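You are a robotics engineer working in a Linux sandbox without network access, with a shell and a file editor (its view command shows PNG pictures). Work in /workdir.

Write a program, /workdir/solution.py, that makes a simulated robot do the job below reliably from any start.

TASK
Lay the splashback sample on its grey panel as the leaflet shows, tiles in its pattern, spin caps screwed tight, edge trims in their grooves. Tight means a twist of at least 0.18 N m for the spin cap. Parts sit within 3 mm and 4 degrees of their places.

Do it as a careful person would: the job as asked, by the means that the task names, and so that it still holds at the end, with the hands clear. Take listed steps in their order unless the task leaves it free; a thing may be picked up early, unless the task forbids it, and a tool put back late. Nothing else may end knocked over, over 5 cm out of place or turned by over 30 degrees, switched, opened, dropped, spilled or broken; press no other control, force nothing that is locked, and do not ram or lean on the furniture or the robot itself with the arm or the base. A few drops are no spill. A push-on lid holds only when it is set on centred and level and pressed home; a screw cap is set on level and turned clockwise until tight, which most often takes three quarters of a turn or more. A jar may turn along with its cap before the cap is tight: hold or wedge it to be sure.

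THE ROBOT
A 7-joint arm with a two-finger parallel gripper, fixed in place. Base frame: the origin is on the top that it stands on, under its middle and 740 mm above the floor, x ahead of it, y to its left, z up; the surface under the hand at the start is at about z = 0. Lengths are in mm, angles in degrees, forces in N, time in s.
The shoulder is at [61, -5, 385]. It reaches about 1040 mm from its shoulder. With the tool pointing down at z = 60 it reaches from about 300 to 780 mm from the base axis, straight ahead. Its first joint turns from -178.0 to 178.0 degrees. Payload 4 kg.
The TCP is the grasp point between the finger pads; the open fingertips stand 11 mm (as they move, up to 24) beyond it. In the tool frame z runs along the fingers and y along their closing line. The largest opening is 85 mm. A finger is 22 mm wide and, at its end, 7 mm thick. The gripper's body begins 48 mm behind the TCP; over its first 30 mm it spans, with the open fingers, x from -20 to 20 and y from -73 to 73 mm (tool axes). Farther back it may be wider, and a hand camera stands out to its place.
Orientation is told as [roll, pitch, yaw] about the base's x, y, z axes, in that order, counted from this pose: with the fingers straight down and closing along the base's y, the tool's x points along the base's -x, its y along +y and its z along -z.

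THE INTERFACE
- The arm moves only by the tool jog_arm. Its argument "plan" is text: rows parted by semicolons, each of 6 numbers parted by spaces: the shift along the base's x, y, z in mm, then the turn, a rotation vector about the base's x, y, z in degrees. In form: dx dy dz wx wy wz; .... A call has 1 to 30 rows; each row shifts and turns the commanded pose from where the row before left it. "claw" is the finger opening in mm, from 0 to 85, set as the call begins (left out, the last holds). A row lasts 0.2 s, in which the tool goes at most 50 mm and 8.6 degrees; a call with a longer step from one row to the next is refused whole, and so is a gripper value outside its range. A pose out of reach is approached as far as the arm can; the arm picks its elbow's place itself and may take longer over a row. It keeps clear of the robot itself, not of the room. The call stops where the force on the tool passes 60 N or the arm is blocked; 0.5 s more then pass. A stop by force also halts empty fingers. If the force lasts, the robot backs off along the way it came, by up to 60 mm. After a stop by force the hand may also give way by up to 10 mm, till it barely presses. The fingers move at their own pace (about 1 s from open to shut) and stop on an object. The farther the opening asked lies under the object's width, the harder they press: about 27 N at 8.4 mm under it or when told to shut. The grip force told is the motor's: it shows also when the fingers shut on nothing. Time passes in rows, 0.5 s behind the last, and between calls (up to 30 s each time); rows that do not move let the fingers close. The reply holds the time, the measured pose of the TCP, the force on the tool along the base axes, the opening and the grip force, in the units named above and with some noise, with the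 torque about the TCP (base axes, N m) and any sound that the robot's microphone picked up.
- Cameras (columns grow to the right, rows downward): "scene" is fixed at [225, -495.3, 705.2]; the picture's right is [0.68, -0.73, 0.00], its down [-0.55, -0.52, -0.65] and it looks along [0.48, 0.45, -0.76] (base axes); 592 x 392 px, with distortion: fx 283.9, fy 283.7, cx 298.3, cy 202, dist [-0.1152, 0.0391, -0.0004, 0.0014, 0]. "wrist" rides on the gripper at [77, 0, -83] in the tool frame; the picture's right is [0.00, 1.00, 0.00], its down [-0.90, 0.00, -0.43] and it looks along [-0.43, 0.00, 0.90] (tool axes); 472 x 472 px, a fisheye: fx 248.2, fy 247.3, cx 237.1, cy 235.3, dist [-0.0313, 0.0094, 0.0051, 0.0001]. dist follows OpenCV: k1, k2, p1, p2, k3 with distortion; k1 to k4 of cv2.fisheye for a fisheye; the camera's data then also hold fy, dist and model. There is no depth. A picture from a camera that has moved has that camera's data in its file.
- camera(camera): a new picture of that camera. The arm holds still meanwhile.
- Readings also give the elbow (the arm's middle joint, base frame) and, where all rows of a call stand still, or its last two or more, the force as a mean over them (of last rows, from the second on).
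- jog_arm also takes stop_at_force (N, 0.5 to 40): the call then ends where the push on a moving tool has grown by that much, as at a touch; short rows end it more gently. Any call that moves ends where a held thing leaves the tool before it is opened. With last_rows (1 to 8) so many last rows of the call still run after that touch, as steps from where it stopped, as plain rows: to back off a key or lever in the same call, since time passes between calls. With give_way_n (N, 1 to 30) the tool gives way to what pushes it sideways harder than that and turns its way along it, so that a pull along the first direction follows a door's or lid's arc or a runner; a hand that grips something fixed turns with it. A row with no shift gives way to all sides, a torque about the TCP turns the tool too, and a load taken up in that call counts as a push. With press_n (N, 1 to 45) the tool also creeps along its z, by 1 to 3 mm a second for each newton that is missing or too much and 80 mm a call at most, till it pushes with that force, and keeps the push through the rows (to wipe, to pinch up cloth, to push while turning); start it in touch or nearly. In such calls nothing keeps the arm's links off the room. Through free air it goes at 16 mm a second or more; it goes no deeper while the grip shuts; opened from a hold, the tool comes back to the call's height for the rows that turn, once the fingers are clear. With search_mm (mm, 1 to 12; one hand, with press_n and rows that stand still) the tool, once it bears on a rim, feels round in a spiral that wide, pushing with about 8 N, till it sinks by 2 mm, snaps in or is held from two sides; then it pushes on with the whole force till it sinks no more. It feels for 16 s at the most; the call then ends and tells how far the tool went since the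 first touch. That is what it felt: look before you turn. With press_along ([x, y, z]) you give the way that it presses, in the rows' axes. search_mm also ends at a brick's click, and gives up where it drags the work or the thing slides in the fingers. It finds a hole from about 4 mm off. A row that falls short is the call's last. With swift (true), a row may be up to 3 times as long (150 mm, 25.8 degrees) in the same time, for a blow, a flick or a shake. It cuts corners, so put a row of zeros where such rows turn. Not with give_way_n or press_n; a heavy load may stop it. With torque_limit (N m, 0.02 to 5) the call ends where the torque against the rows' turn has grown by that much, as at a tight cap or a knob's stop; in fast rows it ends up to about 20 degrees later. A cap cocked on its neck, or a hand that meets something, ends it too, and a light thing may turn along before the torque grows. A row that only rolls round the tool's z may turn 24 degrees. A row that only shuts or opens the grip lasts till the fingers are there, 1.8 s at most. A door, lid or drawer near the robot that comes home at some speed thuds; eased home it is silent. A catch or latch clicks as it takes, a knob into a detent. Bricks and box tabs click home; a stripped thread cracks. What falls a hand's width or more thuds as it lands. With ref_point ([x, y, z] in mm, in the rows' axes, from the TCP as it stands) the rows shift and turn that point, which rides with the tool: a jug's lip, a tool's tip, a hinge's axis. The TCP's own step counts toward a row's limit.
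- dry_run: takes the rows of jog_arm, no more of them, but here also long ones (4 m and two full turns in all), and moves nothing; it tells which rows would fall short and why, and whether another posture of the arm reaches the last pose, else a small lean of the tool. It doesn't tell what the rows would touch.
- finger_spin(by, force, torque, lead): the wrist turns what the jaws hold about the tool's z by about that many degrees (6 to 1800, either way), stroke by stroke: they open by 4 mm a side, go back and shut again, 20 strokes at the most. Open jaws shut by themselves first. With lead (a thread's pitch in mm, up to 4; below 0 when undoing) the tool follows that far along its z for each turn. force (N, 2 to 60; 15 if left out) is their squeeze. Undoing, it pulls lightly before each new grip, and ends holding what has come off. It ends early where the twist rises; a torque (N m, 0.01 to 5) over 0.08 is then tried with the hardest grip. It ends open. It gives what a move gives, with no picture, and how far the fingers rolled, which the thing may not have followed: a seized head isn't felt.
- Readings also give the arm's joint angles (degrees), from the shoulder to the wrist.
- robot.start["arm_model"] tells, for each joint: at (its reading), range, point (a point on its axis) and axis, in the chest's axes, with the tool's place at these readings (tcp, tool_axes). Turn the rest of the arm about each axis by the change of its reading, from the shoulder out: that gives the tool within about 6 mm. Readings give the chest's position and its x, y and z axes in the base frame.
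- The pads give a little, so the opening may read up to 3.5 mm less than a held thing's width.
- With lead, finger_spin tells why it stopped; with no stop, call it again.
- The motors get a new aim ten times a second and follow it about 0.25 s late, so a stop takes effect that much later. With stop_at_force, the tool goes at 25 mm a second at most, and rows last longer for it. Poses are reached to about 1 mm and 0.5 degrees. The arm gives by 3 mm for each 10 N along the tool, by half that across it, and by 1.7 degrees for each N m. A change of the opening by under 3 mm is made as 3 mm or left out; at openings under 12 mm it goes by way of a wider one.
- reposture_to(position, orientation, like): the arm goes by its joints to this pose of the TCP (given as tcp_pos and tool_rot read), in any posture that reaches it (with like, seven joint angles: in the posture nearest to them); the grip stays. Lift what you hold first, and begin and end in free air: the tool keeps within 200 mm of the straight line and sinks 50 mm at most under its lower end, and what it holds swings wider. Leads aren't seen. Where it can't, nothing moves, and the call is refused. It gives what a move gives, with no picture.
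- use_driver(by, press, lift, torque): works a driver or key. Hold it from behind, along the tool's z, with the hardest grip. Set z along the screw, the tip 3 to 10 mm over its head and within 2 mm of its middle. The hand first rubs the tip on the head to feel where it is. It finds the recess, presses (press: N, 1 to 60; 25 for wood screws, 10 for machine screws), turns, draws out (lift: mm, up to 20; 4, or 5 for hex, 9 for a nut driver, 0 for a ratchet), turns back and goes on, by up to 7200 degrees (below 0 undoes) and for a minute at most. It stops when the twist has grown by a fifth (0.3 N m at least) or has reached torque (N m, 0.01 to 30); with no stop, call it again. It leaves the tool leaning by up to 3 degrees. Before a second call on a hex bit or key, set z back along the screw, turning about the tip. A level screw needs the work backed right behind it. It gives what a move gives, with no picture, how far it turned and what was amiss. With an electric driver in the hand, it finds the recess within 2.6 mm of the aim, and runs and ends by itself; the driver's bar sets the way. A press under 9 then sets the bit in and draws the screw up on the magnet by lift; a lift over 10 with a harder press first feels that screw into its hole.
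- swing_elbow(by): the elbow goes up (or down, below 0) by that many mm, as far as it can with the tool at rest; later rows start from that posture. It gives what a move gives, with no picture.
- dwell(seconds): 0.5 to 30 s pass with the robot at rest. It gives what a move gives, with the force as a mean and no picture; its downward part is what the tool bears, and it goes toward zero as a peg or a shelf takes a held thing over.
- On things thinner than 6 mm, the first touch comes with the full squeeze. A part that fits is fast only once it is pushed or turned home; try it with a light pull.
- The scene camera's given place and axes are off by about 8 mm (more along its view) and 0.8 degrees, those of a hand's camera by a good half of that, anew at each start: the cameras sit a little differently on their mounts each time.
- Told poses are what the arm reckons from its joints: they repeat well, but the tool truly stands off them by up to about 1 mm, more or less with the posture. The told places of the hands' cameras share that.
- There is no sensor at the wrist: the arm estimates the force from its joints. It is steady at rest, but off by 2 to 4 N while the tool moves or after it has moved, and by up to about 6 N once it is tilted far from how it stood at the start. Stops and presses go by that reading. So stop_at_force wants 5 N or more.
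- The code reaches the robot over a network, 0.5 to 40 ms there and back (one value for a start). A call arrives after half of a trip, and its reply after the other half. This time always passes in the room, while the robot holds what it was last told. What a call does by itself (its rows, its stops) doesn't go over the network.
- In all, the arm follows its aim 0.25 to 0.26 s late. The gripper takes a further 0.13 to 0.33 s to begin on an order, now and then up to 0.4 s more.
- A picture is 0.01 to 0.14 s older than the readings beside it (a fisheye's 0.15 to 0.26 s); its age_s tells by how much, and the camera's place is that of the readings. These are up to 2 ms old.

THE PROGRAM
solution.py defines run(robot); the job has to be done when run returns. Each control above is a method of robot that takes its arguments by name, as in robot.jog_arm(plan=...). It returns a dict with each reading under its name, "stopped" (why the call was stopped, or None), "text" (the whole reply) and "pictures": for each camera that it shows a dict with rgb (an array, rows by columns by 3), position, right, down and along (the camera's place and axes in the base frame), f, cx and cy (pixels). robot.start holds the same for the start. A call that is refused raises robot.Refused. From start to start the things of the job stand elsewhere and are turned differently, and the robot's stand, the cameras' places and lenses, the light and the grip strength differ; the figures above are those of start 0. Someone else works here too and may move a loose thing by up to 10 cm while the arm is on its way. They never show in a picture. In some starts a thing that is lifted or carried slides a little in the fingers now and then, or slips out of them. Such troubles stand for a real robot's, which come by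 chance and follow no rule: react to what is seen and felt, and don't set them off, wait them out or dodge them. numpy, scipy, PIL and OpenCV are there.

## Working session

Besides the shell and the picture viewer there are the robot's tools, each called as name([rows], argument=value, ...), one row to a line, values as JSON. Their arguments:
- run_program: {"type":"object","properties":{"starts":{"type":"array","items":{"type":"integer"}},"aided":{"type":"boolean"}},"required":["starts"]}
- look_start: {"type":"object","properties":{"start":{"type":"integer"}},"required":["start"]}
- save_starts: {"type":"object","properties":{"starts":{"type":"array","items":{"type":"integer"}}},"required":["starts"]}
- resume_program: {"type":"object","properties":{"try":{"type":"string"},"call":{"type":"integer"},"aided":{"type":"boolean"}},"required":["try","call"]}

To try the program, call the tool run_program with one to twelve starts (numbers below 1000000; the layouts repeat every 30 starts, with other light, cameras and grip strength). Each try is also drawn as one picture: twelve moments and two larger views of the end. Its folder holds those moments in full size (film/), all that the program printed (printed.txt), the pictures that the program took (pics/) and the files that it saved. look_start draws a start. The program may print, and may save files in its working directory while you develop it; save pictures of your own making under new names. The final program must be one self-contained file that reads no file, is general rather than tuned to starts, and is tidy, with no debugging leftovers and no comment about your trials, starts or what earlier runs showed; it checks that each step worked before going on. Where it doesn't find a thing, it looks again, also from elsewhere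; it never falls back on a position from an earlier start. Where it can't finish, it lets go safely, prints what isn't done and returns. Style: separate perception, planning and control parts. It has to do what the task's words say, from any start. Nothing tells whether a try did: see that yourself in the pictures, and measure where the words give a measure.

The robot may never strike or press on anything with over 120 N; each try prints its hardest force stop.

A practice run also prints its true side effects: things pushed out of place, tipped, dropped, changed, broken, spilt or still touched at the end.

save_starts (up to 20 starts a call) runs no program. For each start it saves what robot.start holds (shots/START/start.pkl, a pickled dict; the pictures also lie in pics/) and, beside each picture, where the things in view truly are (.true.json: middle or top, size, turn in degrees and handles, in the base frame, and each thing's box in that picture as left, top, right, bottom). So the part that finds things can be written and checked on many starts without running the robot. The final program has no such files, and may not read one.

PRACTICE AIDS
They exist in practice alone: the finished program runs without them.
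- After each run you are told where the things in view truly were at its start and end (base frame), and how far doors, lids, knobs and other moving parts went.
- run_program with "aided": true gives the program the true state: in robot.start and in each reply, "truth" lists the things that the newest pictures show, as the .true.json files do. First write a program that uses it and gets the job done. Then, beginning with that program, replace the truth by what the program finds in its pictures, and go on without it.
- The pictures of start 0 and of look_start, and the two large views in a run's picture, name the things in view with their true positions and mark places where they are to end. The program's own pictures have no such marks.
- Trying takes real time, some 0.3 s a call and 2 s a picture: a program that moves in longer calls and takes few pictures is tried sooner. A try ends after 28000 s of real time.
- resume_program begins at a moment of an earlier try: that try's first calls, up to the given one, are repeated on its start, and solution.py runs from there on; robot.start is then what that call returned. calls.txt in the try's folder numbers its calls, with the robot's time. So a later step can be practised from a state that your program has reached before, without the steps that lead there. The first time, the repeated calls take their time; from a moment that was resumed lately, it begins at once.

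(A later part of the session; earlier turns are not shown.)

```bash
cd /workdir && cat src/p_arm.py src/r_job.py
```

```text
# ========================================================================= control

class Trouble(Exception):
    """A step did not go as planned."""


class Arm:
    """The robot's controls. `aim` is the commanded pose, to which the rows of a jog add.

    `part` is what the hand holds and `grasp` how; every move checks that it is still there.
    """

    def __init__(self, robot, router):
        self.robot, self.router, self.state = robot, router, robot.start
        self.aim, self.optics = self.tool, Optics()
        self.part = self.grasp = None

    @property
    def tool(self):
        return pose(self.state["tcp_pos"], Rotation.from_euler("xyz", self.state["tool_rot"], degrees=True).as_matrix() @ TOOL_DOWN)

    @property
    def joints(self):
        return np.array(self.state["joint angles"], float)

    @property
    def gap(self):
        return float(np.clip(self.state["finger_gap"], 0, 85))

    @property
    def body(self):
        """Points on the hand and on what it holds, in the tool frame."""
        hand = hand_points(round(self.gap), 11.0)
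        return np.r_[hand, apply(inverse(self.grasp.H), self.part.shape.points[::3])] if self.part else hand

    def command(self, name, **arguments):
        """Run a control; returns why it was stopped, or None."""
        self.state = getattr(self.robot, name)(**arguments)
        if self.state["stopped"]:
            self.aim = self.tool
        if self.part and self.gap < self.grasp.width - 4:
            self.part = None
            raise Trouble("the part slipped out of the fingers")
        return self.state["stopped"]

    def follow(self, poses, step=20.0, turn_step=6.0, **options):
        """Move through the poses in straight lines, by at most so much a row; returns why it was stopped, or None."""
        rows = []
        for a, b in zip([self.aim] + poses, poses):
            distance, angle = apart(a, b)
            count = int(max(distance / step, angle / turn_step) + 0.999) or 1
            rows += [(difference(a, b) / count, between(a, b, (k + 1) / count)) for k in range(count)]
        for first in range(0, len(rows), 30):
            batch = rows[first:first + 30]
            self.aim = batch[-1][1]
            stopped = self.command("jog_arm", plan=";".join(" ".join("%.3f" % v for v in row) for row, _ in batch), **options)
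            if stopped:
                return stopped
        return None

    def move(self, *poses, step=15.0):
        if self.follow(list(poses), step):
            raise Trouble("the hand was stopped")

    def home_in(self, T):
        """Come down to the pose T, always by the same way, so that the joints' lag can be made up for."""
        aim = T
        for _ in range(4):
            self.move(nudged(aim, np.array([2, 2, 7, 0, 0, 1.0])), shifted(aim, Z * 5), aim, step=4.0)
            error = difference(self.tool, T)
            if np.linalg.norm(error[:2]) < 0.25 and abs(error[5]) < 0.15:
                return
            aim = nudged(aim, error)

    def feel(self, way, force=7.0, step=3.0):
        """Move along the way; returns whether the tool met something. A stop counts if a second push gets no farther."""
        end, stopped_at = shifted(self.aim, way), None
        while self.follow([end], step, stop_at_force=force):
            if stopped_at is not None and apart(stopped_at, self.tool)[0] < 2:
                return True
            stopped_at = self.tool
        return False

    def wiggle_in(self, width):
        """Press down and feel round in a spiral till the held part sinks; then take the pressure off."""
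        self.command("jog_arm", plan="0 0 0 0 0 0;0 0 0 0 0 0", press_n=12.0, search_mm=width, press_along=[0, 0, -1])
        self.aim = self.tool

    def grip(self, gap):
        self.follow([self.aim], claw=float(np.clip(gap, 0, 85)))

    def let_go(self, gap):
        self.part = None
        self.grip(gap)

    def travel(self, postures):
        """Go by the joints to the first of the postures to which there is a clear way."""
        for goal in itertools.islice(postures, 5):
            route = self.router.route(self.joints, goal, self.body)
            try:
                for q in route or []:
                    self.aim = self.router.kinematics.forward(q[None])[0][0]
                    angles = Rotation.from_matrix(self.aim[:3, :3] @ TOOL_DOWN).as_euler("xyz", degrees=True)
                    if self.command("reposture_to", position=self.aim[:3, 3].tolist(), orientation=angles.tolist(), like=q.tolist()):
                        raise Trouble("the arm was stopped on its way")
            except self.robot.Refused:
                self.aim = self.tool
                continue
            if route is not None:
                return
        raise Trouble("there is no clear way")

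    def look(self):
        self.command("dwell", seconds=0.5)
        return View(self.robot.camera(camera="wrist")["pictures"]["wrist"], self.tool, round(self.gap), self.optics)

    def look_at(self, point, height, yaws=None):
        self.travel(self.router.viewpoints(np.array(point, float), height, self.joints, self.body, yaws))
        return self.look()


# ========================================================================= the job

SURVEY = ((-300, -290), (-430, -130), (-290, -60), (0, -290), (260, -330), (410, -280), (300, -140), (440, -50), (300, 10))
FARTHER = ((-430, -300), (-330, 60), (-120, -150), (120, -150), (130, -320), (540, -170), (300, -440), (-330, -440), (420, 100), (-480, 30))
THREAD, CAP_WIDTH, TWIST = 3.0, 27.3, 0.26      # the cap's pitch and width, and the torque in N m at which its last stroke ends
PATIENCE = 16                                   # steps for one place


class Job:
    def __init__(self, robot):
        self.room = Room()
        router = Router(Kinematics(robot.start), self.room)
        self.planner, self.arm = Planner(router), Arm(robot, router)
        self.slots, self.taken_from = [], None

    # ---- getting to know the bench

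    def find_work(self):
        """Find the panel and the leaflet, and read the pattern."""
        arm, room = self.arm, self.room
        arm.follow([shifted(arm.aim, Z * max(0, 340 - arm.aim[2, 3]))], claw=85.0)
        for bearing in (0, 40, -40, 80, -80):
            panel, score = find_panel([arm.look_at(turn(Z, bearing) @ X * 370, 430)])
            if score < SURE:
                continue
            views = []
            for x, y in ((-70, 70), (90, 70), (100, 140), (-20, 0)):
                views.append(arm.look_at(apply(panel, (x, y, -PANEL_TOP)), 400))
                panel, score = calibrate(views, panel)
                if score < SURE:
                    break
                leaflet, score = find_leaflet(views, panel)
                pattern = read_pattern(views, leaflet)
                if len(views) > 1 and score > SURE and pattern:
                    room.panel, room.leaflet, room.unexplored, self.slots = panel, leaflet, 64.0, slots_for(pattern)
                    return
        raise Trouble("the panel and the leaflet were not found")

    def calibrate(self):
        arm, room = self.arm, self.room
        stations = ((60, 0, 0), (40, -20, -45), (0, 20, -90), (-40, -20, -135), (-60, 0, 180))
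        views = [arm.look_at(apply(room.panel, (x, y, 0)), 165, [yaw_of(room.panel) + yaw]) for x, y, yaw in stations]
        room.panel, score = calibrate(views, room.panel)
        arm.optics.grey = chroma(shade(views, apply(room.panel, lattice(range(-140, 141, 10), range(-70, 71, 10), [0]))))
        trace("calibrate", score, difference(np.eye(4), arm.optics.mount), room.panel[:3, 3], yaw_of(room.panel))

    def survey(self):
        arm, room = self.arm, self.room
        heading = yaw_of(room.leaflet)
        views = [arm.look_at(apply(room.leaflet, (x, y, 0)), 270, [heading, heading + 180]) for x, y in SURVEY]
        room.trays = [(shape, find_tray(shape, views, room.leaflet, side)[0]) for shape, side in ((TILE_TRAY, -1), (PARTS_TRAY, 1))]
        review(views, room)
        room.unexplored = 0.0
        trace("survey", {k: room.missing(k) for k in KIT if room.missing(k)})

    def look_around(self, point, height=210.0):
        """Two pictures of the point, from different sides."""
        first = self.arm.look_at(point + Z * 10, height)
        side = unit(np.cross(Z, point)) * 45
        return [first, self.arm.look_at(point + side * np.sign(side @ (point - first.pose[:3, 3]) + 1e-6), height - 30, [yaw_of(first.tool) + d for d in (90, 270)])]

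    def inspect(self):
        """Look at the sample: find the panel if it has been moved, and take note of the parts that are no longer in their places."""
        room = self.room
        views = [self.arm.look_at(apply(room.panel, (x, 0, 0)), 215) for x in (-70, 70, 0)]
        panel, score = track_panel(views, room)
        if score < SURE:
            panel, score = refind_panel(views, room)
            if score < SURE:
                raise Trouble("the panel is not in sight")
        room.move_panel(shifted(panel, Z * (PANEL_TOP - panel[2, 3])))
        for part in [part for part in room.parts if part.slot and part.kind != "cap"]:
            if not track(part, views, room):
                trace("GONE", part.slot.name)
                room.parts.remove(part)
            elif not part.slot.holds(part.T, room.panel, 1.4):
                trace("OUT", part.slot.name, part.slot.offset(part.T, room.panel))
                part.slot = None
        review(views, room)

    def find(self, kind):
        """Make sure that a loose part of the kind is known, looking farther and farther from where the hand is."""
        room, here = self.room, self.arm.tool[:3, 3] * (1, 1, 0)
        stations = sorted(apply(room.leaflet, [(x, y, 0) for x, y in SURVEY + FARTHER]), key=lambda point: np.linalg.norm(point - here))
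        for point in stations:
            if room.missing(kind) <= 0 or room.loose(kind):
                return
            review(self.look_around(point, 250), room)

    # ---- taking and putting down

    def pick(self, plan):
        """Take the part, after a close look at it; returns the plan as it stands after that look."""
        arm, room, planner, part = self.arm, self.room, self.planner, plan.part
        arm.grip(85)
        views = [] if part.shape.stands_tall(part.T) else [arm.look_at(part.middle, 180, [yaw_of(plan.pick.tool) + 180 + d for d in (45, -45)])]
        for _ in range(3):
            arm.travel([plan.pick.posture])
            views.append(arm.look())
            before = part.T
            if not (track(part, views[-1:], room) and track(part, views, room)):
                room.parts.remove(part)
                raise Trouble(f"the {part.shape.name} is no longer where it was")
            trace("pick", part.kind, part.middle, tilt_of(part.T), part.score, difference(before, part.T), true_near(part.middle, part.kind.split()[-1]))
            same = planner.transfers(part, planner.picks(part, part.T, arm.joints, [plan.grasp]), plan.goal)
            plan = next(iter(same or planner.transfers(part, planner.picks(part, part.T, arm.joints), plan.goal)), None)
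            if not plan:
                raise Trouble(f"the {part.shape.name} cannot be taken as planned")
            if np.abs(plan.pick.posture - arm.joints).max() < 12:
                break
        arm.grip(plan.pick.opening)
        arm.move(shifted(plan.pick.tool, plan.pick.way))
        arm.feel(-plan.pick.way, 9.0, 5.0)
        if apart(arm.tool, plan.pick.tool)[0] > 3.5:
            raise Trouble(f"the fingers met something on their way to the {part.shape.name}")
        arm.grip(0)
        if abs(arm.gap - plan.grasp.width) > 2.5:
            raise Trouble(f"the fingers did not shut on the {part.shape.name}")
        room.parts.remove(part)
        arm.part, arm.grasp, self.taken_from = part, plan.grasp, part.T
        arm.move(shifted(arm.aim, Z * 12), shifted(arm.aim, plan.pick.way + Z * 5), step=8.0)
        return plan

    def sight(self):
        """Look at the held part; returns the picture and whether the part has moved in the fingers."""
        arm, view = self.arm, self.arm.look()
        H, score = in_hand(arm.part, arm.grasp.H, view)
        distance, angle = apart(inverse(H), inverse(arm.grasp.H))
        trace("sight", score, difference(inverse(arm.grasp.H), inverse(H)))
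        if score > 0.7 * SURE:
            arm.grasp = arm.grasp._replace(H=H)
        arm.part.T = view.tool @ inverse(arm.grasp.H)
        return view, score > 0.7 * SURE and (distance > 5 or angle > 4)

    def carry(self, goal):
        """Bring the held part to the start of its way down to the goal; returns that transfer and a picture from there."""
        arm = self.arm
        self.sight()
        for _ in range(3):
            here = Stop(arm.tool, None, arm.joints, arm.gap)
            plans = self.planner.transfers(arm.part, [(0, arm.grasp, here)], goal, 3)
            if not plans:
                break
            arm.travel(plan.place.posture for plan in plans)
            view, moved = self.sight()
            if not moved:
                return min(plans, key=lambda plan: np.abs(plan.place.posture - arm.joints).max()), view
        raise Trouble(f"the {arm.part.shape.name} cannot be put down as it is held")

    def release(self, stop):
        """Let go of the held part where it is and draw back; returns the part."""
        arm, part = self.arm, self.arm.part
        part.T = arm.tool @ inverse(arm.grasp.H)
        self.room.parts.append(part)
        arm.let_go(stop.opening)
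        arm.move(shifted(arm.aim, stop.way), step=8.0)
        arm.grip(85)
        return part

    def put_down(self, goal):
        """Set the held part on a free place."""
        arm = self.arm
        plan, _ = self.carry(goal)
        tool = plan.target @ arm.grasp.H
        arm.move(shifted(tool, Z * 20))
        self.sight()
        arm.home_in(shifted(plan.target @ arm.grasp.H, Z * 6))
        arm.feel(-Z * 9, 6.0, 2.0)
        part = self.release(plan.place)
        part.T = shifted(plan.target, (part.T - plan.target)[:3, 3] * (1, 1, 0))
        trace("put down", part.kind, part.middle, true_near(part.middle))

    # ---- fitting parts into the sample

    def aim_at(self, slot, view):
        """The panel's pose as the picture shows it. Part and panel are measured in one picture, so that the camera's errors cancel."""
        panel, score = track_panel([view], self.room, [box.grown(1.5) for box in self.arm.part.boxes()])
        trace("panel", score, difference(self.room.panel, panel))
        if score < 0.7 * SURE:
            raise Trouble("the panel is no longer where it was")
        self.room.move_panel(shifted(panel, Z * (PANEL_TOP - panel[2, 3])))
        return self.room.panel

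    def insert(self, slot):
        """Fit the held part into its place, and let go of it."""
        arm, room = self.arm, self.room
        plan, view = self.carry(slot.goal(room.panel))
        local = inverse(room.panel) @ plan.target
        self.aim_at(slot, view)
        for x, y, yaw in slot.tries:
            arm.move(shifted(room.panel @ slot.aside @ local @ arm.grasp.H, Z * (slot.entry + 9)))
            view, moved = self.sight()
            target = self.aim_at(slot, view) @ local
            trace("truth", true_near(arm.part.middle, slot.name.split()[-1]), arm.part.middle)
            seat = plan.goal.tools(target, arm.grasp)
            off = np.r_[room.panel[:2, :2] @ (x, y), slot.entry + 3, 0, 0, yaw]
            arm.home_in(nudged(target, off) @ arm.grasp.H)
            arm.feel(Z * (seat[2, 3] - arm.tool[2, 3] - (0 if slot.cell[1] else 2.5)))
            if slot.shape not in (TILE, CAP):
                arm.wiggle_in(3.0 if slot.shape is POST else 2.0)
            height = arm.tool[2, 3] - seat[2, 3]
            _, moved = self.sight()
            trace("inserted", height, moved, difference(arm.tool, seat))
            if height < slot.slack and not (moved and slot.shape is TILE):
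                self.check(self.release(plan.place), slot)
                return
            arm.move(shifted(arm.aim, Z * (slot.entry + 9 - height)), step=6.0)
        raise Trouble(f"the {slot.name} does not go in")

    def check(self, part, slot):
        """Look at a part that has just been let go of in the sample."""
        arm, room = self.arm, self.room
        if slot.kind != "cap":
            part.T = min(lookalikes(part.shape, room.panel @ slot.local), key=lambda T: apart(T, part.T)[1])
        views = [arm.look(), arm.look_at(part.middle + unit(np.cross(Z, arm.tool[:3, 0])) * 40, 150, [yaw_of(arm.tool) + d for d in (90, 270)])]
        panel, score = track_panel(views, room)
        if score > SURE:
            room.move_panel(shifted(panel, Z * (PANEL_TOP - panel[2, 3])))
        if not track(part, views, room):
            room.parts.remove(part)
            raise Trouble(f"the {slot.name} is not in its place")
        trace("RESULT", slot.name, part.score, slot.offset(part.T, room.panel), part.middle, true_near(part.middle, slot.name.split()[-1]))

    def nudge(self, part, slot):
        """Push a tile that stands out on an open side toward its posts; returns whether it did."""
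        arm, room = self.arm, self.room
        place = room.panel @ slot.local
        for axis in np.flatnonzero(slot.cell):
            out, side = np.eye(3)[axis] * slot.cell[axis], np.eye(3)[1 - axis]
            half = TILE.boxes[0].half
            offset = slot.offset(part.T, room.panel)
            corners = apply(nudged(np.eye(4), offset), [out * half + s * side * half for s in (-1, 1)]) @ out - half[axis]
            if corners.max() > (1.8 if axis == 1 and slot.cell[1] < 0 else 0.9):
                along = np.clip(corners[1] - corners[0], -1, 1) * 0.45 * half[1 - axis]
                direction, run_up = -place[:3, :3] @ out, corners.max() + 5
                stop = self.planner.push(part, apply(place, out * (half[axis] - 0.3) + side * along + Z * 2.5), direction, run_up, arm.joints)
                trace("nudge", axis, corners, stop and lean_of(stop.tool))
                if stop:
                    arm.grip(0)
                    arm.travel([stop.posture])
                    arm.move(shifted(stop.tool, Z * 20))
                    arm.home_in(stop.tool)
                    arm.feel(direction * run_up, 8.0, 1.5)
                    arm.move(stop.tool, shifted(stop.tool, stop.way), step=8.0)
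                    arm.grip(85)
                    self.check(part, slot)
                    return True
        return False

    def cap_height(self, part, slot):
        """How high the cap stands above the tiles, by a picture; its pose is brought up to date."""
        view, seat = self.arm.look(), pose(np.r_[part.T[:2, 3], PANEL_TOP + TILE_HEIGHT])
        guesses = search(CAP, [seat], lattice((-1.5, 0, 1.5), (-1.5, 0, 1.5), np.arange(-2, slot.entry + 3)), [view], 1, "red")
        T, score = best_fit(CAP, guesses, [view], free=np.eye(6)[:3], stiffness=np.array([1, 1, 0.02]))
        trace("cap", score, T[:3, 3] - seat[:3, 3])
        if score < 0.7 * SURE:
            raise Trouble("the cap is not on its post")
        part.T = T
        return T[2, 3] - seat[2, 3]

    def tighten(self, part, slot):
        """Turn the cap clockwise, stroke by stroke, till it is down on the tiles and resists."""
        arm = self.arm
        seat = pose(np.r_[part.T[:2, 3], PANEL_TOP + TILE_HEIGHT])
        stop, sweep = self.planner.strokes(seat, arm.joints)
        if not stop:
            raise Trouble("the cap is out of reach for turning")
        arm.grip(stop.opening + 8)
        arm.travel([stop.posture])
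        arm.move(shifted(stop.tool, Z * 12))
        arm.home_in(stop.tool)
        start, height, stuck = arm.aim, self.cap_height(part, slot), 0
        centre = part.T[:3, 3] + (start - stop.tool)[:3, 3]
        start = shifted(start, (part.T - seat)[:3, 3] * (1, 1, 0))

        def along(angle):
            return flat_pose(*(centre - Z * THREAD * angle / 360), -angle) @ inverse(pose(centre)) @ start

        arm.move(start)
        for stroke in range(1, 7 * 360 // sweep):
            arm.grip(0)
            if abs(arm.gap - CAP_WIDTH) > 2.5:
                raise Trouble("the fingers did not shut on the cap")
            resisted = arm.follow([along(a) for a in np.arange(4, sweep + 1, 4)], torque_limit=TWIST)
            turned = float(np.clip(-difference(start, arm.aim)[5], 0, sweep))
            trace("stroke", turned, arm.state["torque"])
            arm.grip(stop.opening)
            arm.move(*[along(a) for a in np.linspace(turned, 0, int(turned / 8) + 2)[1:]])
            if resisted or stroke * sweep % 360 == 0:
                before, height = height, self.cap_height(part, slot)
                stuck = stuck + 1 if before - height < 0.7 else 0
                if (resisted and height < 2) or stuck > 2:
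                    break
        arm.grip(stop.opening + 8)
        arm.move(shifted(arm.aim, stop.way))
        if height > 2.5:
            raise Trouble("the cap does not go down")

    # ---- the job, step by step

    def advance(self, slot):
        """Take one step toward filling the slot."""
        room, planner, near = self.room, self.planner, self.arm.joints
        for part in room.loose(slot.kind):
            if slot.within_reach(part.T, room.panel):
                if slot.kind == "cap":
                    self.tighten(part, slot)
                for _ in range(4 if slot.shape is TILE else 0):
                    if not self.nudge(part, slot):
                        break
                if slot.holds(part.T, room.panel):
                    part.slot = slot
                    return
        self.find(slot.kind)
        goal, plan = slot.goal(room.panel), None
        for part in filter(room.on_panel, room.loose()):
            away = planner.transfers(part, planner.picks(part, part.T, near), planner.parking(part, [resting_turn(part.T)]))
            plan = plan or (planner.next_transfer(part, goal, near) if part.kind == slot.kind else None) or next(iter(away), None)
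        plan = plan or planner.choose(room.loose(slot.kind), goal, near)
        if not plan:
            raise Trouble(f"no {slot.shape.name} was found that can be taken")
        trace("plan", plan.cost, "slot" if plan.goal.slot else "park", lean_of(plan.pick.tool), lean_of(plan.place.tool), plan.grasp.width)
        plan = self.pick(plan)
        if plan.goal.slot:
            self.insert(slot)
        else:
            self.put_down(plan.goal)

    def free_hand(self):
        """Put down what is held, or else open the fingers, and draw the hand up."""
        arm = self.arm
        if arm.part:
            arm.move(shifted(arm.aim, Z * 30))
            turns = [np.eye(3)] + list(ON_END) + [turn(X, 90), turn(X, -90), turn(X, 180)]
            goals = (self.planner.parking(arm.part, [R]) for R in turns)
            here = [(0, arm.grasp, Stop(arm.tool, None, arm.joints, arm.gap))]
            self.put_down(next((goal for goal in goals if self.planner.transfers(arm.part, here, goal)), Goal([(self.taken_from, 0)], PICK_RISE)))
        arm.grip(min(85, arm.gap + 10))
        arm.follow([shifted(arm.aim, Z * max(0, 110 - arm.tool[2, 3]))], 10.0)
        arm.grip(85)

    def recover(self):
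        """After some trouble: free the hand, and see how things now lie around it."""
        point = self.arm.tool[:3, 3] * (1, 1, 0)
        self.free_hand()
        review(self.look_around(point), self.room)
        if PANEL.boxes[0].moved(self.room.panel).distance(point) < 80:
            self.inspect()

    def open_slots(self):
        return [slot for slot in self.slots if not any(part.slot is slot for part in self.room.parts)]

    def work(self):
        self.find_work()
        self.calibrate()
        self.survey()
        self.assemble()

    def assemble(self):
        steps, troubled, inspected = collections.Counter(), False, False
        while self.open_slots() or not inspected:
            slot = next(iter(self.open_slots()), None)
            steps[slot] += 1
            if steps[slot] > PATIENCE:
                raise Trouble("too many tries")
            mark(self, slot)
            try:
                if troubled:
                    troubled = False
                    self.recover()
                elif not slot or (slot.kind == "cap" and slot.name.startswith("far left") and steps[slot] == 1):
                    self.inspect()
                    inspected = not slot
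                else:
                    self.advance(slot)
            except Trouble as trouble:
                print(f"{slot.name if slot else 'last look'}: {trouble}")
                trace("TROUBLE", trouble)
                troubled = True
```

```bash
cd /workdir && cat src/c_cam.py src/d_fit.py src/e_find.py
```

```text
# ====================================================================== perception

PAINTS = {"grey": (-0.01, 0.01), "cream": (0.03, -0.085), "wood": (0.10, -0.17), "brown": (0.12, -0.07),
          "blue": (-0.33, 0.33), "green": (-0.45, -0.16), "red": (0.70, -0.30)}     # chroma against the grey panel


def chroma(tone):
    """Log red and log blue over green."""
    return tone[..., [0, 2]] - tone[..., [1]]


GAMMA = 2.2         # the lens blurs the light itself, so edges are placed without bias only in grey levels to this power


class Optics:
    """What is learnt about the hand's camera: its error on its bracket, and the chroma that it gives to grey."""

    def __init__(self):
        self.mount, self.grey = np.eye(4), np.zeros(2)


class View:
    """A picture of the hand's fisheye camera."""

    def __init__(self, picture, tool, gap, optics):
        u, _, v = np.linalg.svd(np.array([picture["right"], picture["down"], picture["along"]], float).T)
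        self.told, self.tool, self.gap, self.optics = pose(picture["position"], u @ v), tool, gap, optics
        self.focal = np.array([picture["f"], picture["fy"]])
        self.centre = np.array([picture["cx"], picture["cy"]])
        self.lens = np.r_[np.array(picture["dist"], float)[::-1], 1.0]
        self.rgb = np.asarray(picture["rgb"], np.float32)
        self.light = cv2.GaussianBlur(self.rgb ** GAMMA, (0, 0), 0.6) + 22 ** GAMMA
        self.tone = np.log(cv2.GaussianBlur(self.rgb, (0, 0), 0.6) + 12)
        self.clear = self._clear_pixels()
        self.grain = self._grain()

    @property
    def pose(self):
        return self.told @ self.optics.mount

    def pixels(self, local):
        """Pixels of points given in the camera's frame."""
        r = np.hypot(local[..., 0], local[..., 1]) + 1e-9
        angle = np.minimum(np.arctan2(r, local[..., 2]), 1.5)
        return local[..., :2] * (angle * np.polyval(self.lens, angle ** 2) / r)[..., None] * self.focal + self.centre

    def project(self, points):
        return self.pixels(apply(inverse(self.pose), points))

    def rays(self, pixels):
        m = (np.asarray(pixels, float) - self.centre) / self.focal
        angle = bent = np.linalg.norm(m, axis=-1) + 1e-9
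        for _ in range(6):
            angle = bent / np.polyval(self.lens, angle ** 2)
        return np.concatenate([m * (np.sin(angle) / bent)[..., None], np.cos(angle)[..., None]], -1) @ self.pose[:3, :3].T

    def shows(self, points):
        """For each point, whether it is in the picture and not behind the hand."""
        return sample(self.clear, self.project(points)) > 0.99

    def paints(self):
        """For each paint a mask of the pixels whose colour is nearest to it."""
        tone = cv2.GaussianBlur(self.tone, (0, 0), 0.9)
        nearest = np.linalg.norm((chroma(tone) - self.optics.grey)[:, :, None] - list(PAINTS.values()), axis=3).argmin(2)
        masks = {paint: np.float32(nearest == k) * self.clear for k, paint in enumerate(PAINTS)}
        usual = np.median(tone[self.clear > 0, 1])
        masks["grey"] *= tone[..., 1] > usual - 0.6
        masks["cream"] *= tone[..., 1] > usual - 0.25
        return masks

    def ground(self, pixels, height):
        """Where the rays through the pixels meet the level plane at that height."""
        rays, eye = self.rays(pixels), self.pose[:3, 3]
        return eye + rays * ((height - eye[2]) / np.minimum(rays[..., 2], -0.05))[..., None]

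    def _grain(self):
        """The direction of the edges, as a vector of twice its angle, with a length near 1 on a clear edge."""
        grey = self.tone.mean(2, keepdims=True)
        layers = np.dstack([grey, 1.7 * cv2.GaussianBlur(self.tone - grey, (0, 0), 0.8)])
        dx, dy = (cv2.Sobel(layers, -1, *d, scale=1 / 8) for d in ((1, 0), (0, 1)))
        moments = cv2.GaussianBlur(np.dstack([(dy * dy - dx * dx).sum(2), -2 * (dx * dy).sum(2), (dx * dx + dy * dy).sum(2)]), (0, 0), 1.0)
        return moments[..., :2] / (moments[..., 2:] + 0.035 ** 2) * self.clear[..., None]

    def _clear_pixels(self):
        """1 where the picture shows the room, 0 on the hand itself and outside the lens's circle."""
        clear = np.zeros(self.rgb.shape[:2], np.uint8)
        cv2.circle(clear, tuple(int(c) for c in self.centre), 254, 1, -1)
        to_camera = inverse(self.pose) @ self.tool
        for box in hand_boxes(self.gap)[:-3]:
            outline = self.pixels(apply(to_camera, box.outline(4.0)))
            cv2.fillConvexPoly(clear, cv2.convexHull(np.round(outline).astype(np.int32)), 0)
        return cv2.erode(clear, np.ones((5, 5), np.uint8), borderValue=0).astype(np.float32)


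def sample(image, pixels):
    """The image's values at the pixels (any shape ending in 2); 0 outside."""
    flat = np.asarray(pixels, np.float32).reshape(-1, 2)
    spare = -len(flat) % 512
    grid = np.r_[flat, np.zeros((spare, 2), np.float32)].reshape(-1, 512, 2)
    values = cv2.remap(image, grid, None, cv2.INTER_LINEAR).reshape(len(flat) + spare, -1)[:len(flat)]
    return values.reshape(pixels.shape[:-1] + image.shape[2:])


class Matches:
    """For one picture: where the edges of a shape were found, near where they were expected."""

    def __init__(self, view, shape, relative, reach, hiders=()):
        eye = inverse(relative)[:3, 3]
        edges = shape.visible(eye)
        for box in hiders:
            edges = edges[~box.hides(edges[:, 0], eye)]
        at, ahead, aside = (view.pixels(apply(relative, edges[:, 0] + 0.2 * d)) for d in (0, edges[:, 1], edges[:, 4]))
        normal = unit(ahead - at) @ [[0, 1], [-1, 0]]
        offsets = np.arange(-reach - 1, reach + 1.01, 0.5)
        keep = sample(view.clear, at[:, None] + normal[:, None] * np.array([-1.5, 1.5])[:, None]).min(1, initial=1) > 0.99 \
            if len(edges) else np.zeros(0, bool)
        self.view, self.points, self.normal, at = view, edges[keep, 0], normal[keep], at[keep]
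        self.weight = self.found = self.strength = np.zeros(len(at))
        if not len(at):
            return
        along = self.normal @ [[0, 1], [-1, 0]]
        line = at[:, None] + self.normal[:, None] * offsets[:, None]
        profile = sum(sample(view.light, line + k * along[:, None]) for k in (-1, 0, 1))
        slope = (profile[:, 2:] - profile[:, :-2]) / (GAMMA * profile.mean(1, keepdims=True))
        grey = slope.mean(2)
        contrast = np.sqrt(grey ** 2 + 3 * np.sum((slope - grey[..., None]) ** 2, 2))
        sign = np.sign(np.round(np.sum((aside[keep] - at) * self.normal, 1), 6))
        contrast *= grey * sign[:, None] >= 0
        left, mid, right = contrast[:, :-2], contrast[:, 1:-1], contrast[:, 2:]
        nearness = np.exp(-(offsets[2:-2] / reach) ** 2)
        merit = np.sqrt(mid) * nearness * ((mid >= left) & (mid >= right) & (mid > 0.018))
        pick = np.arange(len(at)), merit.argmax(1)
        a, b, c = left[pick], mid[pick], right[pick]
        self.found = np.sum(at * self.normal, 1) + offsets[2:-2][pick[1]] + 0.25 * (a - c) / (a - 2 * b + c - 1e-9)
        self.strength = b * (merit[pick] > 0)
        self.weight = np.minimum(self.strength / 0.08, 1)

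    def errors(self, relative):
        """How far, in pixels, each edge point lies off its match for this pose in the camera's frame."""
        return np.sum(self.view.pixels(apply(relative, self.points)) * self.normal, 1) - self.found


def adjust(shape, views, relatives, stiffness, reaches, hiders=()):
    """Find the numbers x for which the shape, at the camera-frame poses relatives(x), lies on its edges.

    `stiffness` holds each number near 0. Returns x, and the share of the edges that was found.
    """
    x, steps = np.zeros(len(stiffness)), np.eye(len(stiffness)) * 0.05
    for reach in reaches:
        matches = [Matches(view, shape, T, reach, hiders) for view, T in zip(views, relatives(x))]
        weight = np.concatenate([m.weight for m in matches] + [[]])
        if np.count_nonzero(weight) < 8:
            return x, 0.0

        def errors(x):
            return np.concatenate([m.errors(T) for m, T in zip(matches, relatives(x))])

        error = errors(x)
        J = np.stack([errors(x + step) - error for step in steps], 1) / 0.05
        for _ in range(4):
            w = weight / (1 + (error / (0.15 + 0.15 * reach)) ** 2)
            step = -np.linalg.solve(J.T @ (J * w[:, None]) + np.diag(np.add(stiffness, 0.05)), J.T @ (w * error) + stiffness * x)
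            x, error = x + step, error + J @ step
    return x, float(np.sum(weight * np.exp(-(error / 0.8) ** 2)) / (len(weight) + 15))


def nudged(T, x):
    """The pose shifted by x[:3] and turned about its own origin by x[3:], in base axes."""
    return pose(T[:3, 3] + x[:3], turn(x[3:6]) @ T[:3, :3])


ANY_WAY, SLIDING, RISING = np.eye(6), np.eye(6)[[0, 1, 5]], np.eye(6)[[0, 1, 2, 5]]
SURE = 0.30        # the score from which a fit counts as the thing


def fit(shape, T, views, free=ANY_WAY, reaches=(5, 3, 2, 1.5), stiffness=0.02, hiders=()):
    """The pose near T that matches the pictures best, moved only along the rows of `free`, and its score."""
    cameras = [inverse(view.pose) for view in views]
    local = [box.moved(inverse(T)) for box in hiders]

    def relatives(x):
        moved = nudged(T, x @ free)
        return [camera @ moved for camera in cameras]

    x, score = adjust(shape, views, relatives, stiffness * np.ones(len(free)), reaches, local)
    return nudged(T, x @ free), score


def lattice(*ranges):
    return np.array(list(itertools.product(*ranges)), float)


def painted(shape, T, shifts, views, paint):
    """For each shift, the share of the shape's upper faces that shows the paint, less what shows it beyond its ends."""
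    def share(points):
        pixels = [view.project(points + shifts[:, None]) for view in views]
        return sum(sample(view.paints[paint], at).sum(1) for view, at in zip(views, pixels)) \
            / (1 + sum(sample(view.clear, at).sum(1) for view, at in zip(views, pixels)))

    return share(shape.skin(T)) - (0.3 * share(apply(T, shape.beyond)) if len(shape.beyond) else 0)


def search(shape, poses, shifts, views, keep=3, paint=None, points=60):
    """The few best of the given poses, each moved by the shift that lays its edges on those of the pictures."""
    results = []
    for T in poses:
        colour = painted(shape, T, shifts, views, paint) if paint else np.zeros(len(shifts))
        likely = colour >= colour.max() - 0.25
        total, seen = np.zeros(np.sum(likely)), 0.1 * points * len(views)
        for view in views:
            edges = shape.visible(apply(inverse(T), view.pose[:3, 3]))
            edges = edges[::len(edges) // points + 1]
            if len(edges):
                at = apply(T, edges[:, 0])
                dx, dy = unit(view.project(apply(T, edges[:, 0] + 0.2 * edges[:, 1])) - view.project(at)).T
                pixels = view.project(at + shifts[likely, None])
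                total = total + np.einsum("snk,nk->s", sample(view.grain, pixels), np.c_[dx * dx - dy * dy, 2 * dx * dy])
                seen = seen + sample(view.clear, pixels).sum(1)
        merit = total / seen + 0.7 * colour[likely]
        results.append((merit.max(), shifted(T, shifts[likely][merit.argmax()])))
    return [T for _, T in sorted(results, key=lambda result: -result[0])[:keep]]


def facing(views, point, count):
    """The nearest few pictures that show the point."""
    around = point + lattice((-12, 12), (-12, 12), [0])
    return sorted((view for view in views if view.shows(around).all()), key=lambda view: np.linalg.norm(view.pose[:3, 3] - point))[:count]


def best_fit(shape, guesses, views, **options):
    return max((fit(shape, T, views, **options) for T in guesses), key=lambda result: result[1], default=(None, 0.0))


def blobs(mask, least):
    """The pixels (column, row) of each patch of the mask that has at least so many."""
    labels, _ = ndimage.label(mask)
    found = [np.argwhere(labels[box] == n + 1)[:, ::-1] + (box[1].start, box[0].start)
             for n, box in enumerate(ndimage.find_objects(labels)) if labels[box].size >= least]
    return [pixels.astype(float) for pixels in found if len(pixels) >= least]


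def main_axis(points):
    """Middle, heading and spreads (along, across) of points on a level plane."""
    spread, axes = np.linalg.eigh(np.cov(points[:, :2].T))
    return points.mean(0), np.degrees(np.arctan2(axes[1, 1], axes[0, 1])), np.sqrt(12 * np.abs(spread[::-1]))


def find_panel(views):
    """The panel's pose and its score, starting from the yellow label on its near edge."""
    guesses = []
    for view in views:
        r, g, b = np.moveaxis(cv2.GaussianBlur(view.tone, (0, 0), 1.0), 2, 0)
        yellow = np.minimum(r, g + 0.15) - b
        stands_out = yellow - cv2.morphologyEx(yellow, cv2.MORPH_OPEN, np.ones((41, 41), np.uint8))
        for pixels in blobs(cv2.dilate(np.uint8((stands_out > 0.3) & (yellow > 0.5)), np.ones((3, 3))) * view.clear, 60):
            middle, heading, (length, width) = main_axis(view.ground(pixels, PANEL_TOP))
            if 50 < length < 160 and width < 35 and np.hypot(*middle[:2]) < 800:
                poses = [flat_pose(*middle, heading + turned) @ pose((0, 95, 0)) for turned in (-3, 0, 3, 177, 180, 183)]
                shifts = lattice(range(-24, 25, 4), (-4, 0, 4), [0]) @ turn(Z, heading).T
                guesses += search(PANEL, poses, shifts, [view], keep=1)
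    T, score = best_fit(PANEL, guesses, views, free=RISING, reaches=(9, 6, 4, 3, 2))
    return (T if T is None else shifted(T, Z * (PANEL_TOP - T[2, 3]))), score


def calibrate(views, panel):
    """Work out the camera's error on its bracket from pictures of the panel; returns the panel's pose and a score."""
    optics, shifts = views[0].optics, lattice(range(-16, 17, 2), range(-16, 17, 2), [0])
    poses = [panel @ flat_pose(0, 0, z, yaw) for z in range(-12, 13, 4) for yaw in (-1.5, 0, 1.5)]
    fits = [(view, *best_fit(PANEL, search(PANEL, poses, shifts, [view], 2, points=150), [view])) for view in views]
    seen = [(view, inverse(view.pose) @ T) for view, T, score in fits if score > SURE]
    if not seen:
        return panel, 0.0

    def misfit(x):
        errors = [difference(view.told @ nudged(np.eye(4), x) @ T, nudged(panel, x[6:] @ SLIDING)) for view, T in seen]
        return np.r_[np.ravel(errors * np.array([1, 1, 1, 2, 2, 2])), x[:6] / [4, 4, 8, 0.5, 0.5, 0.5]]

    def relatives(x):
        return [inverse(view.told @ nudged(mount, x)) @ nudged(panel, x[6:] @ SLIDING) for view, _ in seen]

    x = least_squares(misfit, np.zeros(9), loss="soft_l1").x
    mount, panel = nudged(np.eye(4), x), nudged(panel, x[6:] @ SLIDING)
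    x, score = adjust(PANEL, [view for view, _ in seen], relatives, np.r_[0.2, 0.2, 0.05, 5, 5, 5, 0, 0, 0], (4, 3, 2, 1.5))
    optics.mount = nudged(mount, x)
    return nudged(panel, x[6:] @ SLIDING), score


def find_leaflet(views, panel):
    """The pose of the leaflet's foot, which stands somewhere behind the panel, and its score."""
    poses = [panel @ flat_pose(0, 0, -PANEL_TOP, yaw) for yaw in range(-20, 21, 2)]
    shifts = lattice(range(-140, 141, 5), range(100, 281, 4), [0]) @ panel[:3, :3].T
    return best_fit(LEAFLET, search(LEAFLET, poses, shifts, views, keep=4), views, free=SLIDING)


def find_tray(shape, views, leaflet, side):
    """The pose of the tray on that side (-1 is left) of the leaflet, and its score."""
    poses = [leaflet @ flat_pose(340 * side, -120, 0, yaw) for yaw in range(-12, 13)]
    shifts = lattice(range(-72, 73, 4), range(-72, 73, 4), [0]) @ leaflet[:3, :3].T
    views = facing(views, poses[0][:3, 3], 4)
    return best_fit(shape, search(shape, poses, shifts, views), views, free=SLIDING)


COLOURS = ("blue", "green", "cream")
PRINTED_CHROMA = np.array([[-0.30, 0.30], [-0.40, -0.17], [0.05, -0.13]])     # against the paper


def shade(views, points):
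    """The median tone at the points, over all pictures that show them."""
    tones = np.concatenate([sample(view.tone, view.project(points))[view.shows(points)] for view in views])
    return np.median(tones, 0) if len(tones) else None


def read_pattern(views, leaflet):
    """The colour that the leaflet's view from above gives each tile, by (column, row); None if it is unclear."""
    patch, cells = lattice((-8, -4, 0, 4, 8), (-3, 0, 3), [0]), list(itertools.product((-1, 0, 1), repeat=2))
    paper = shade(views, apply(leaflet @ SHEET, patch + (26, 45, 0)))
    tones = [shade(views, apply(leaflet @ SHEET, patch + (103 + 34.5 * i, 48 + 17.9 * j, 0))) for i, j in cells]
    if paper is None or any(tone is None for tone in tones):
        return None
    misfit = np.linalg.norm(chroma(np.array(tones) - paper)[:, None] - PRINTED_CHROMA, axis=2)
    chosen = linear_sum_assignment(np.repeat(misfit, 3, 1))[1] // 3
    return {cell: COLOURS[k] for cell, k in zip(cells, chosen)} if np.sum(chosen != misfit.argmin(1)) == 0 else None
```

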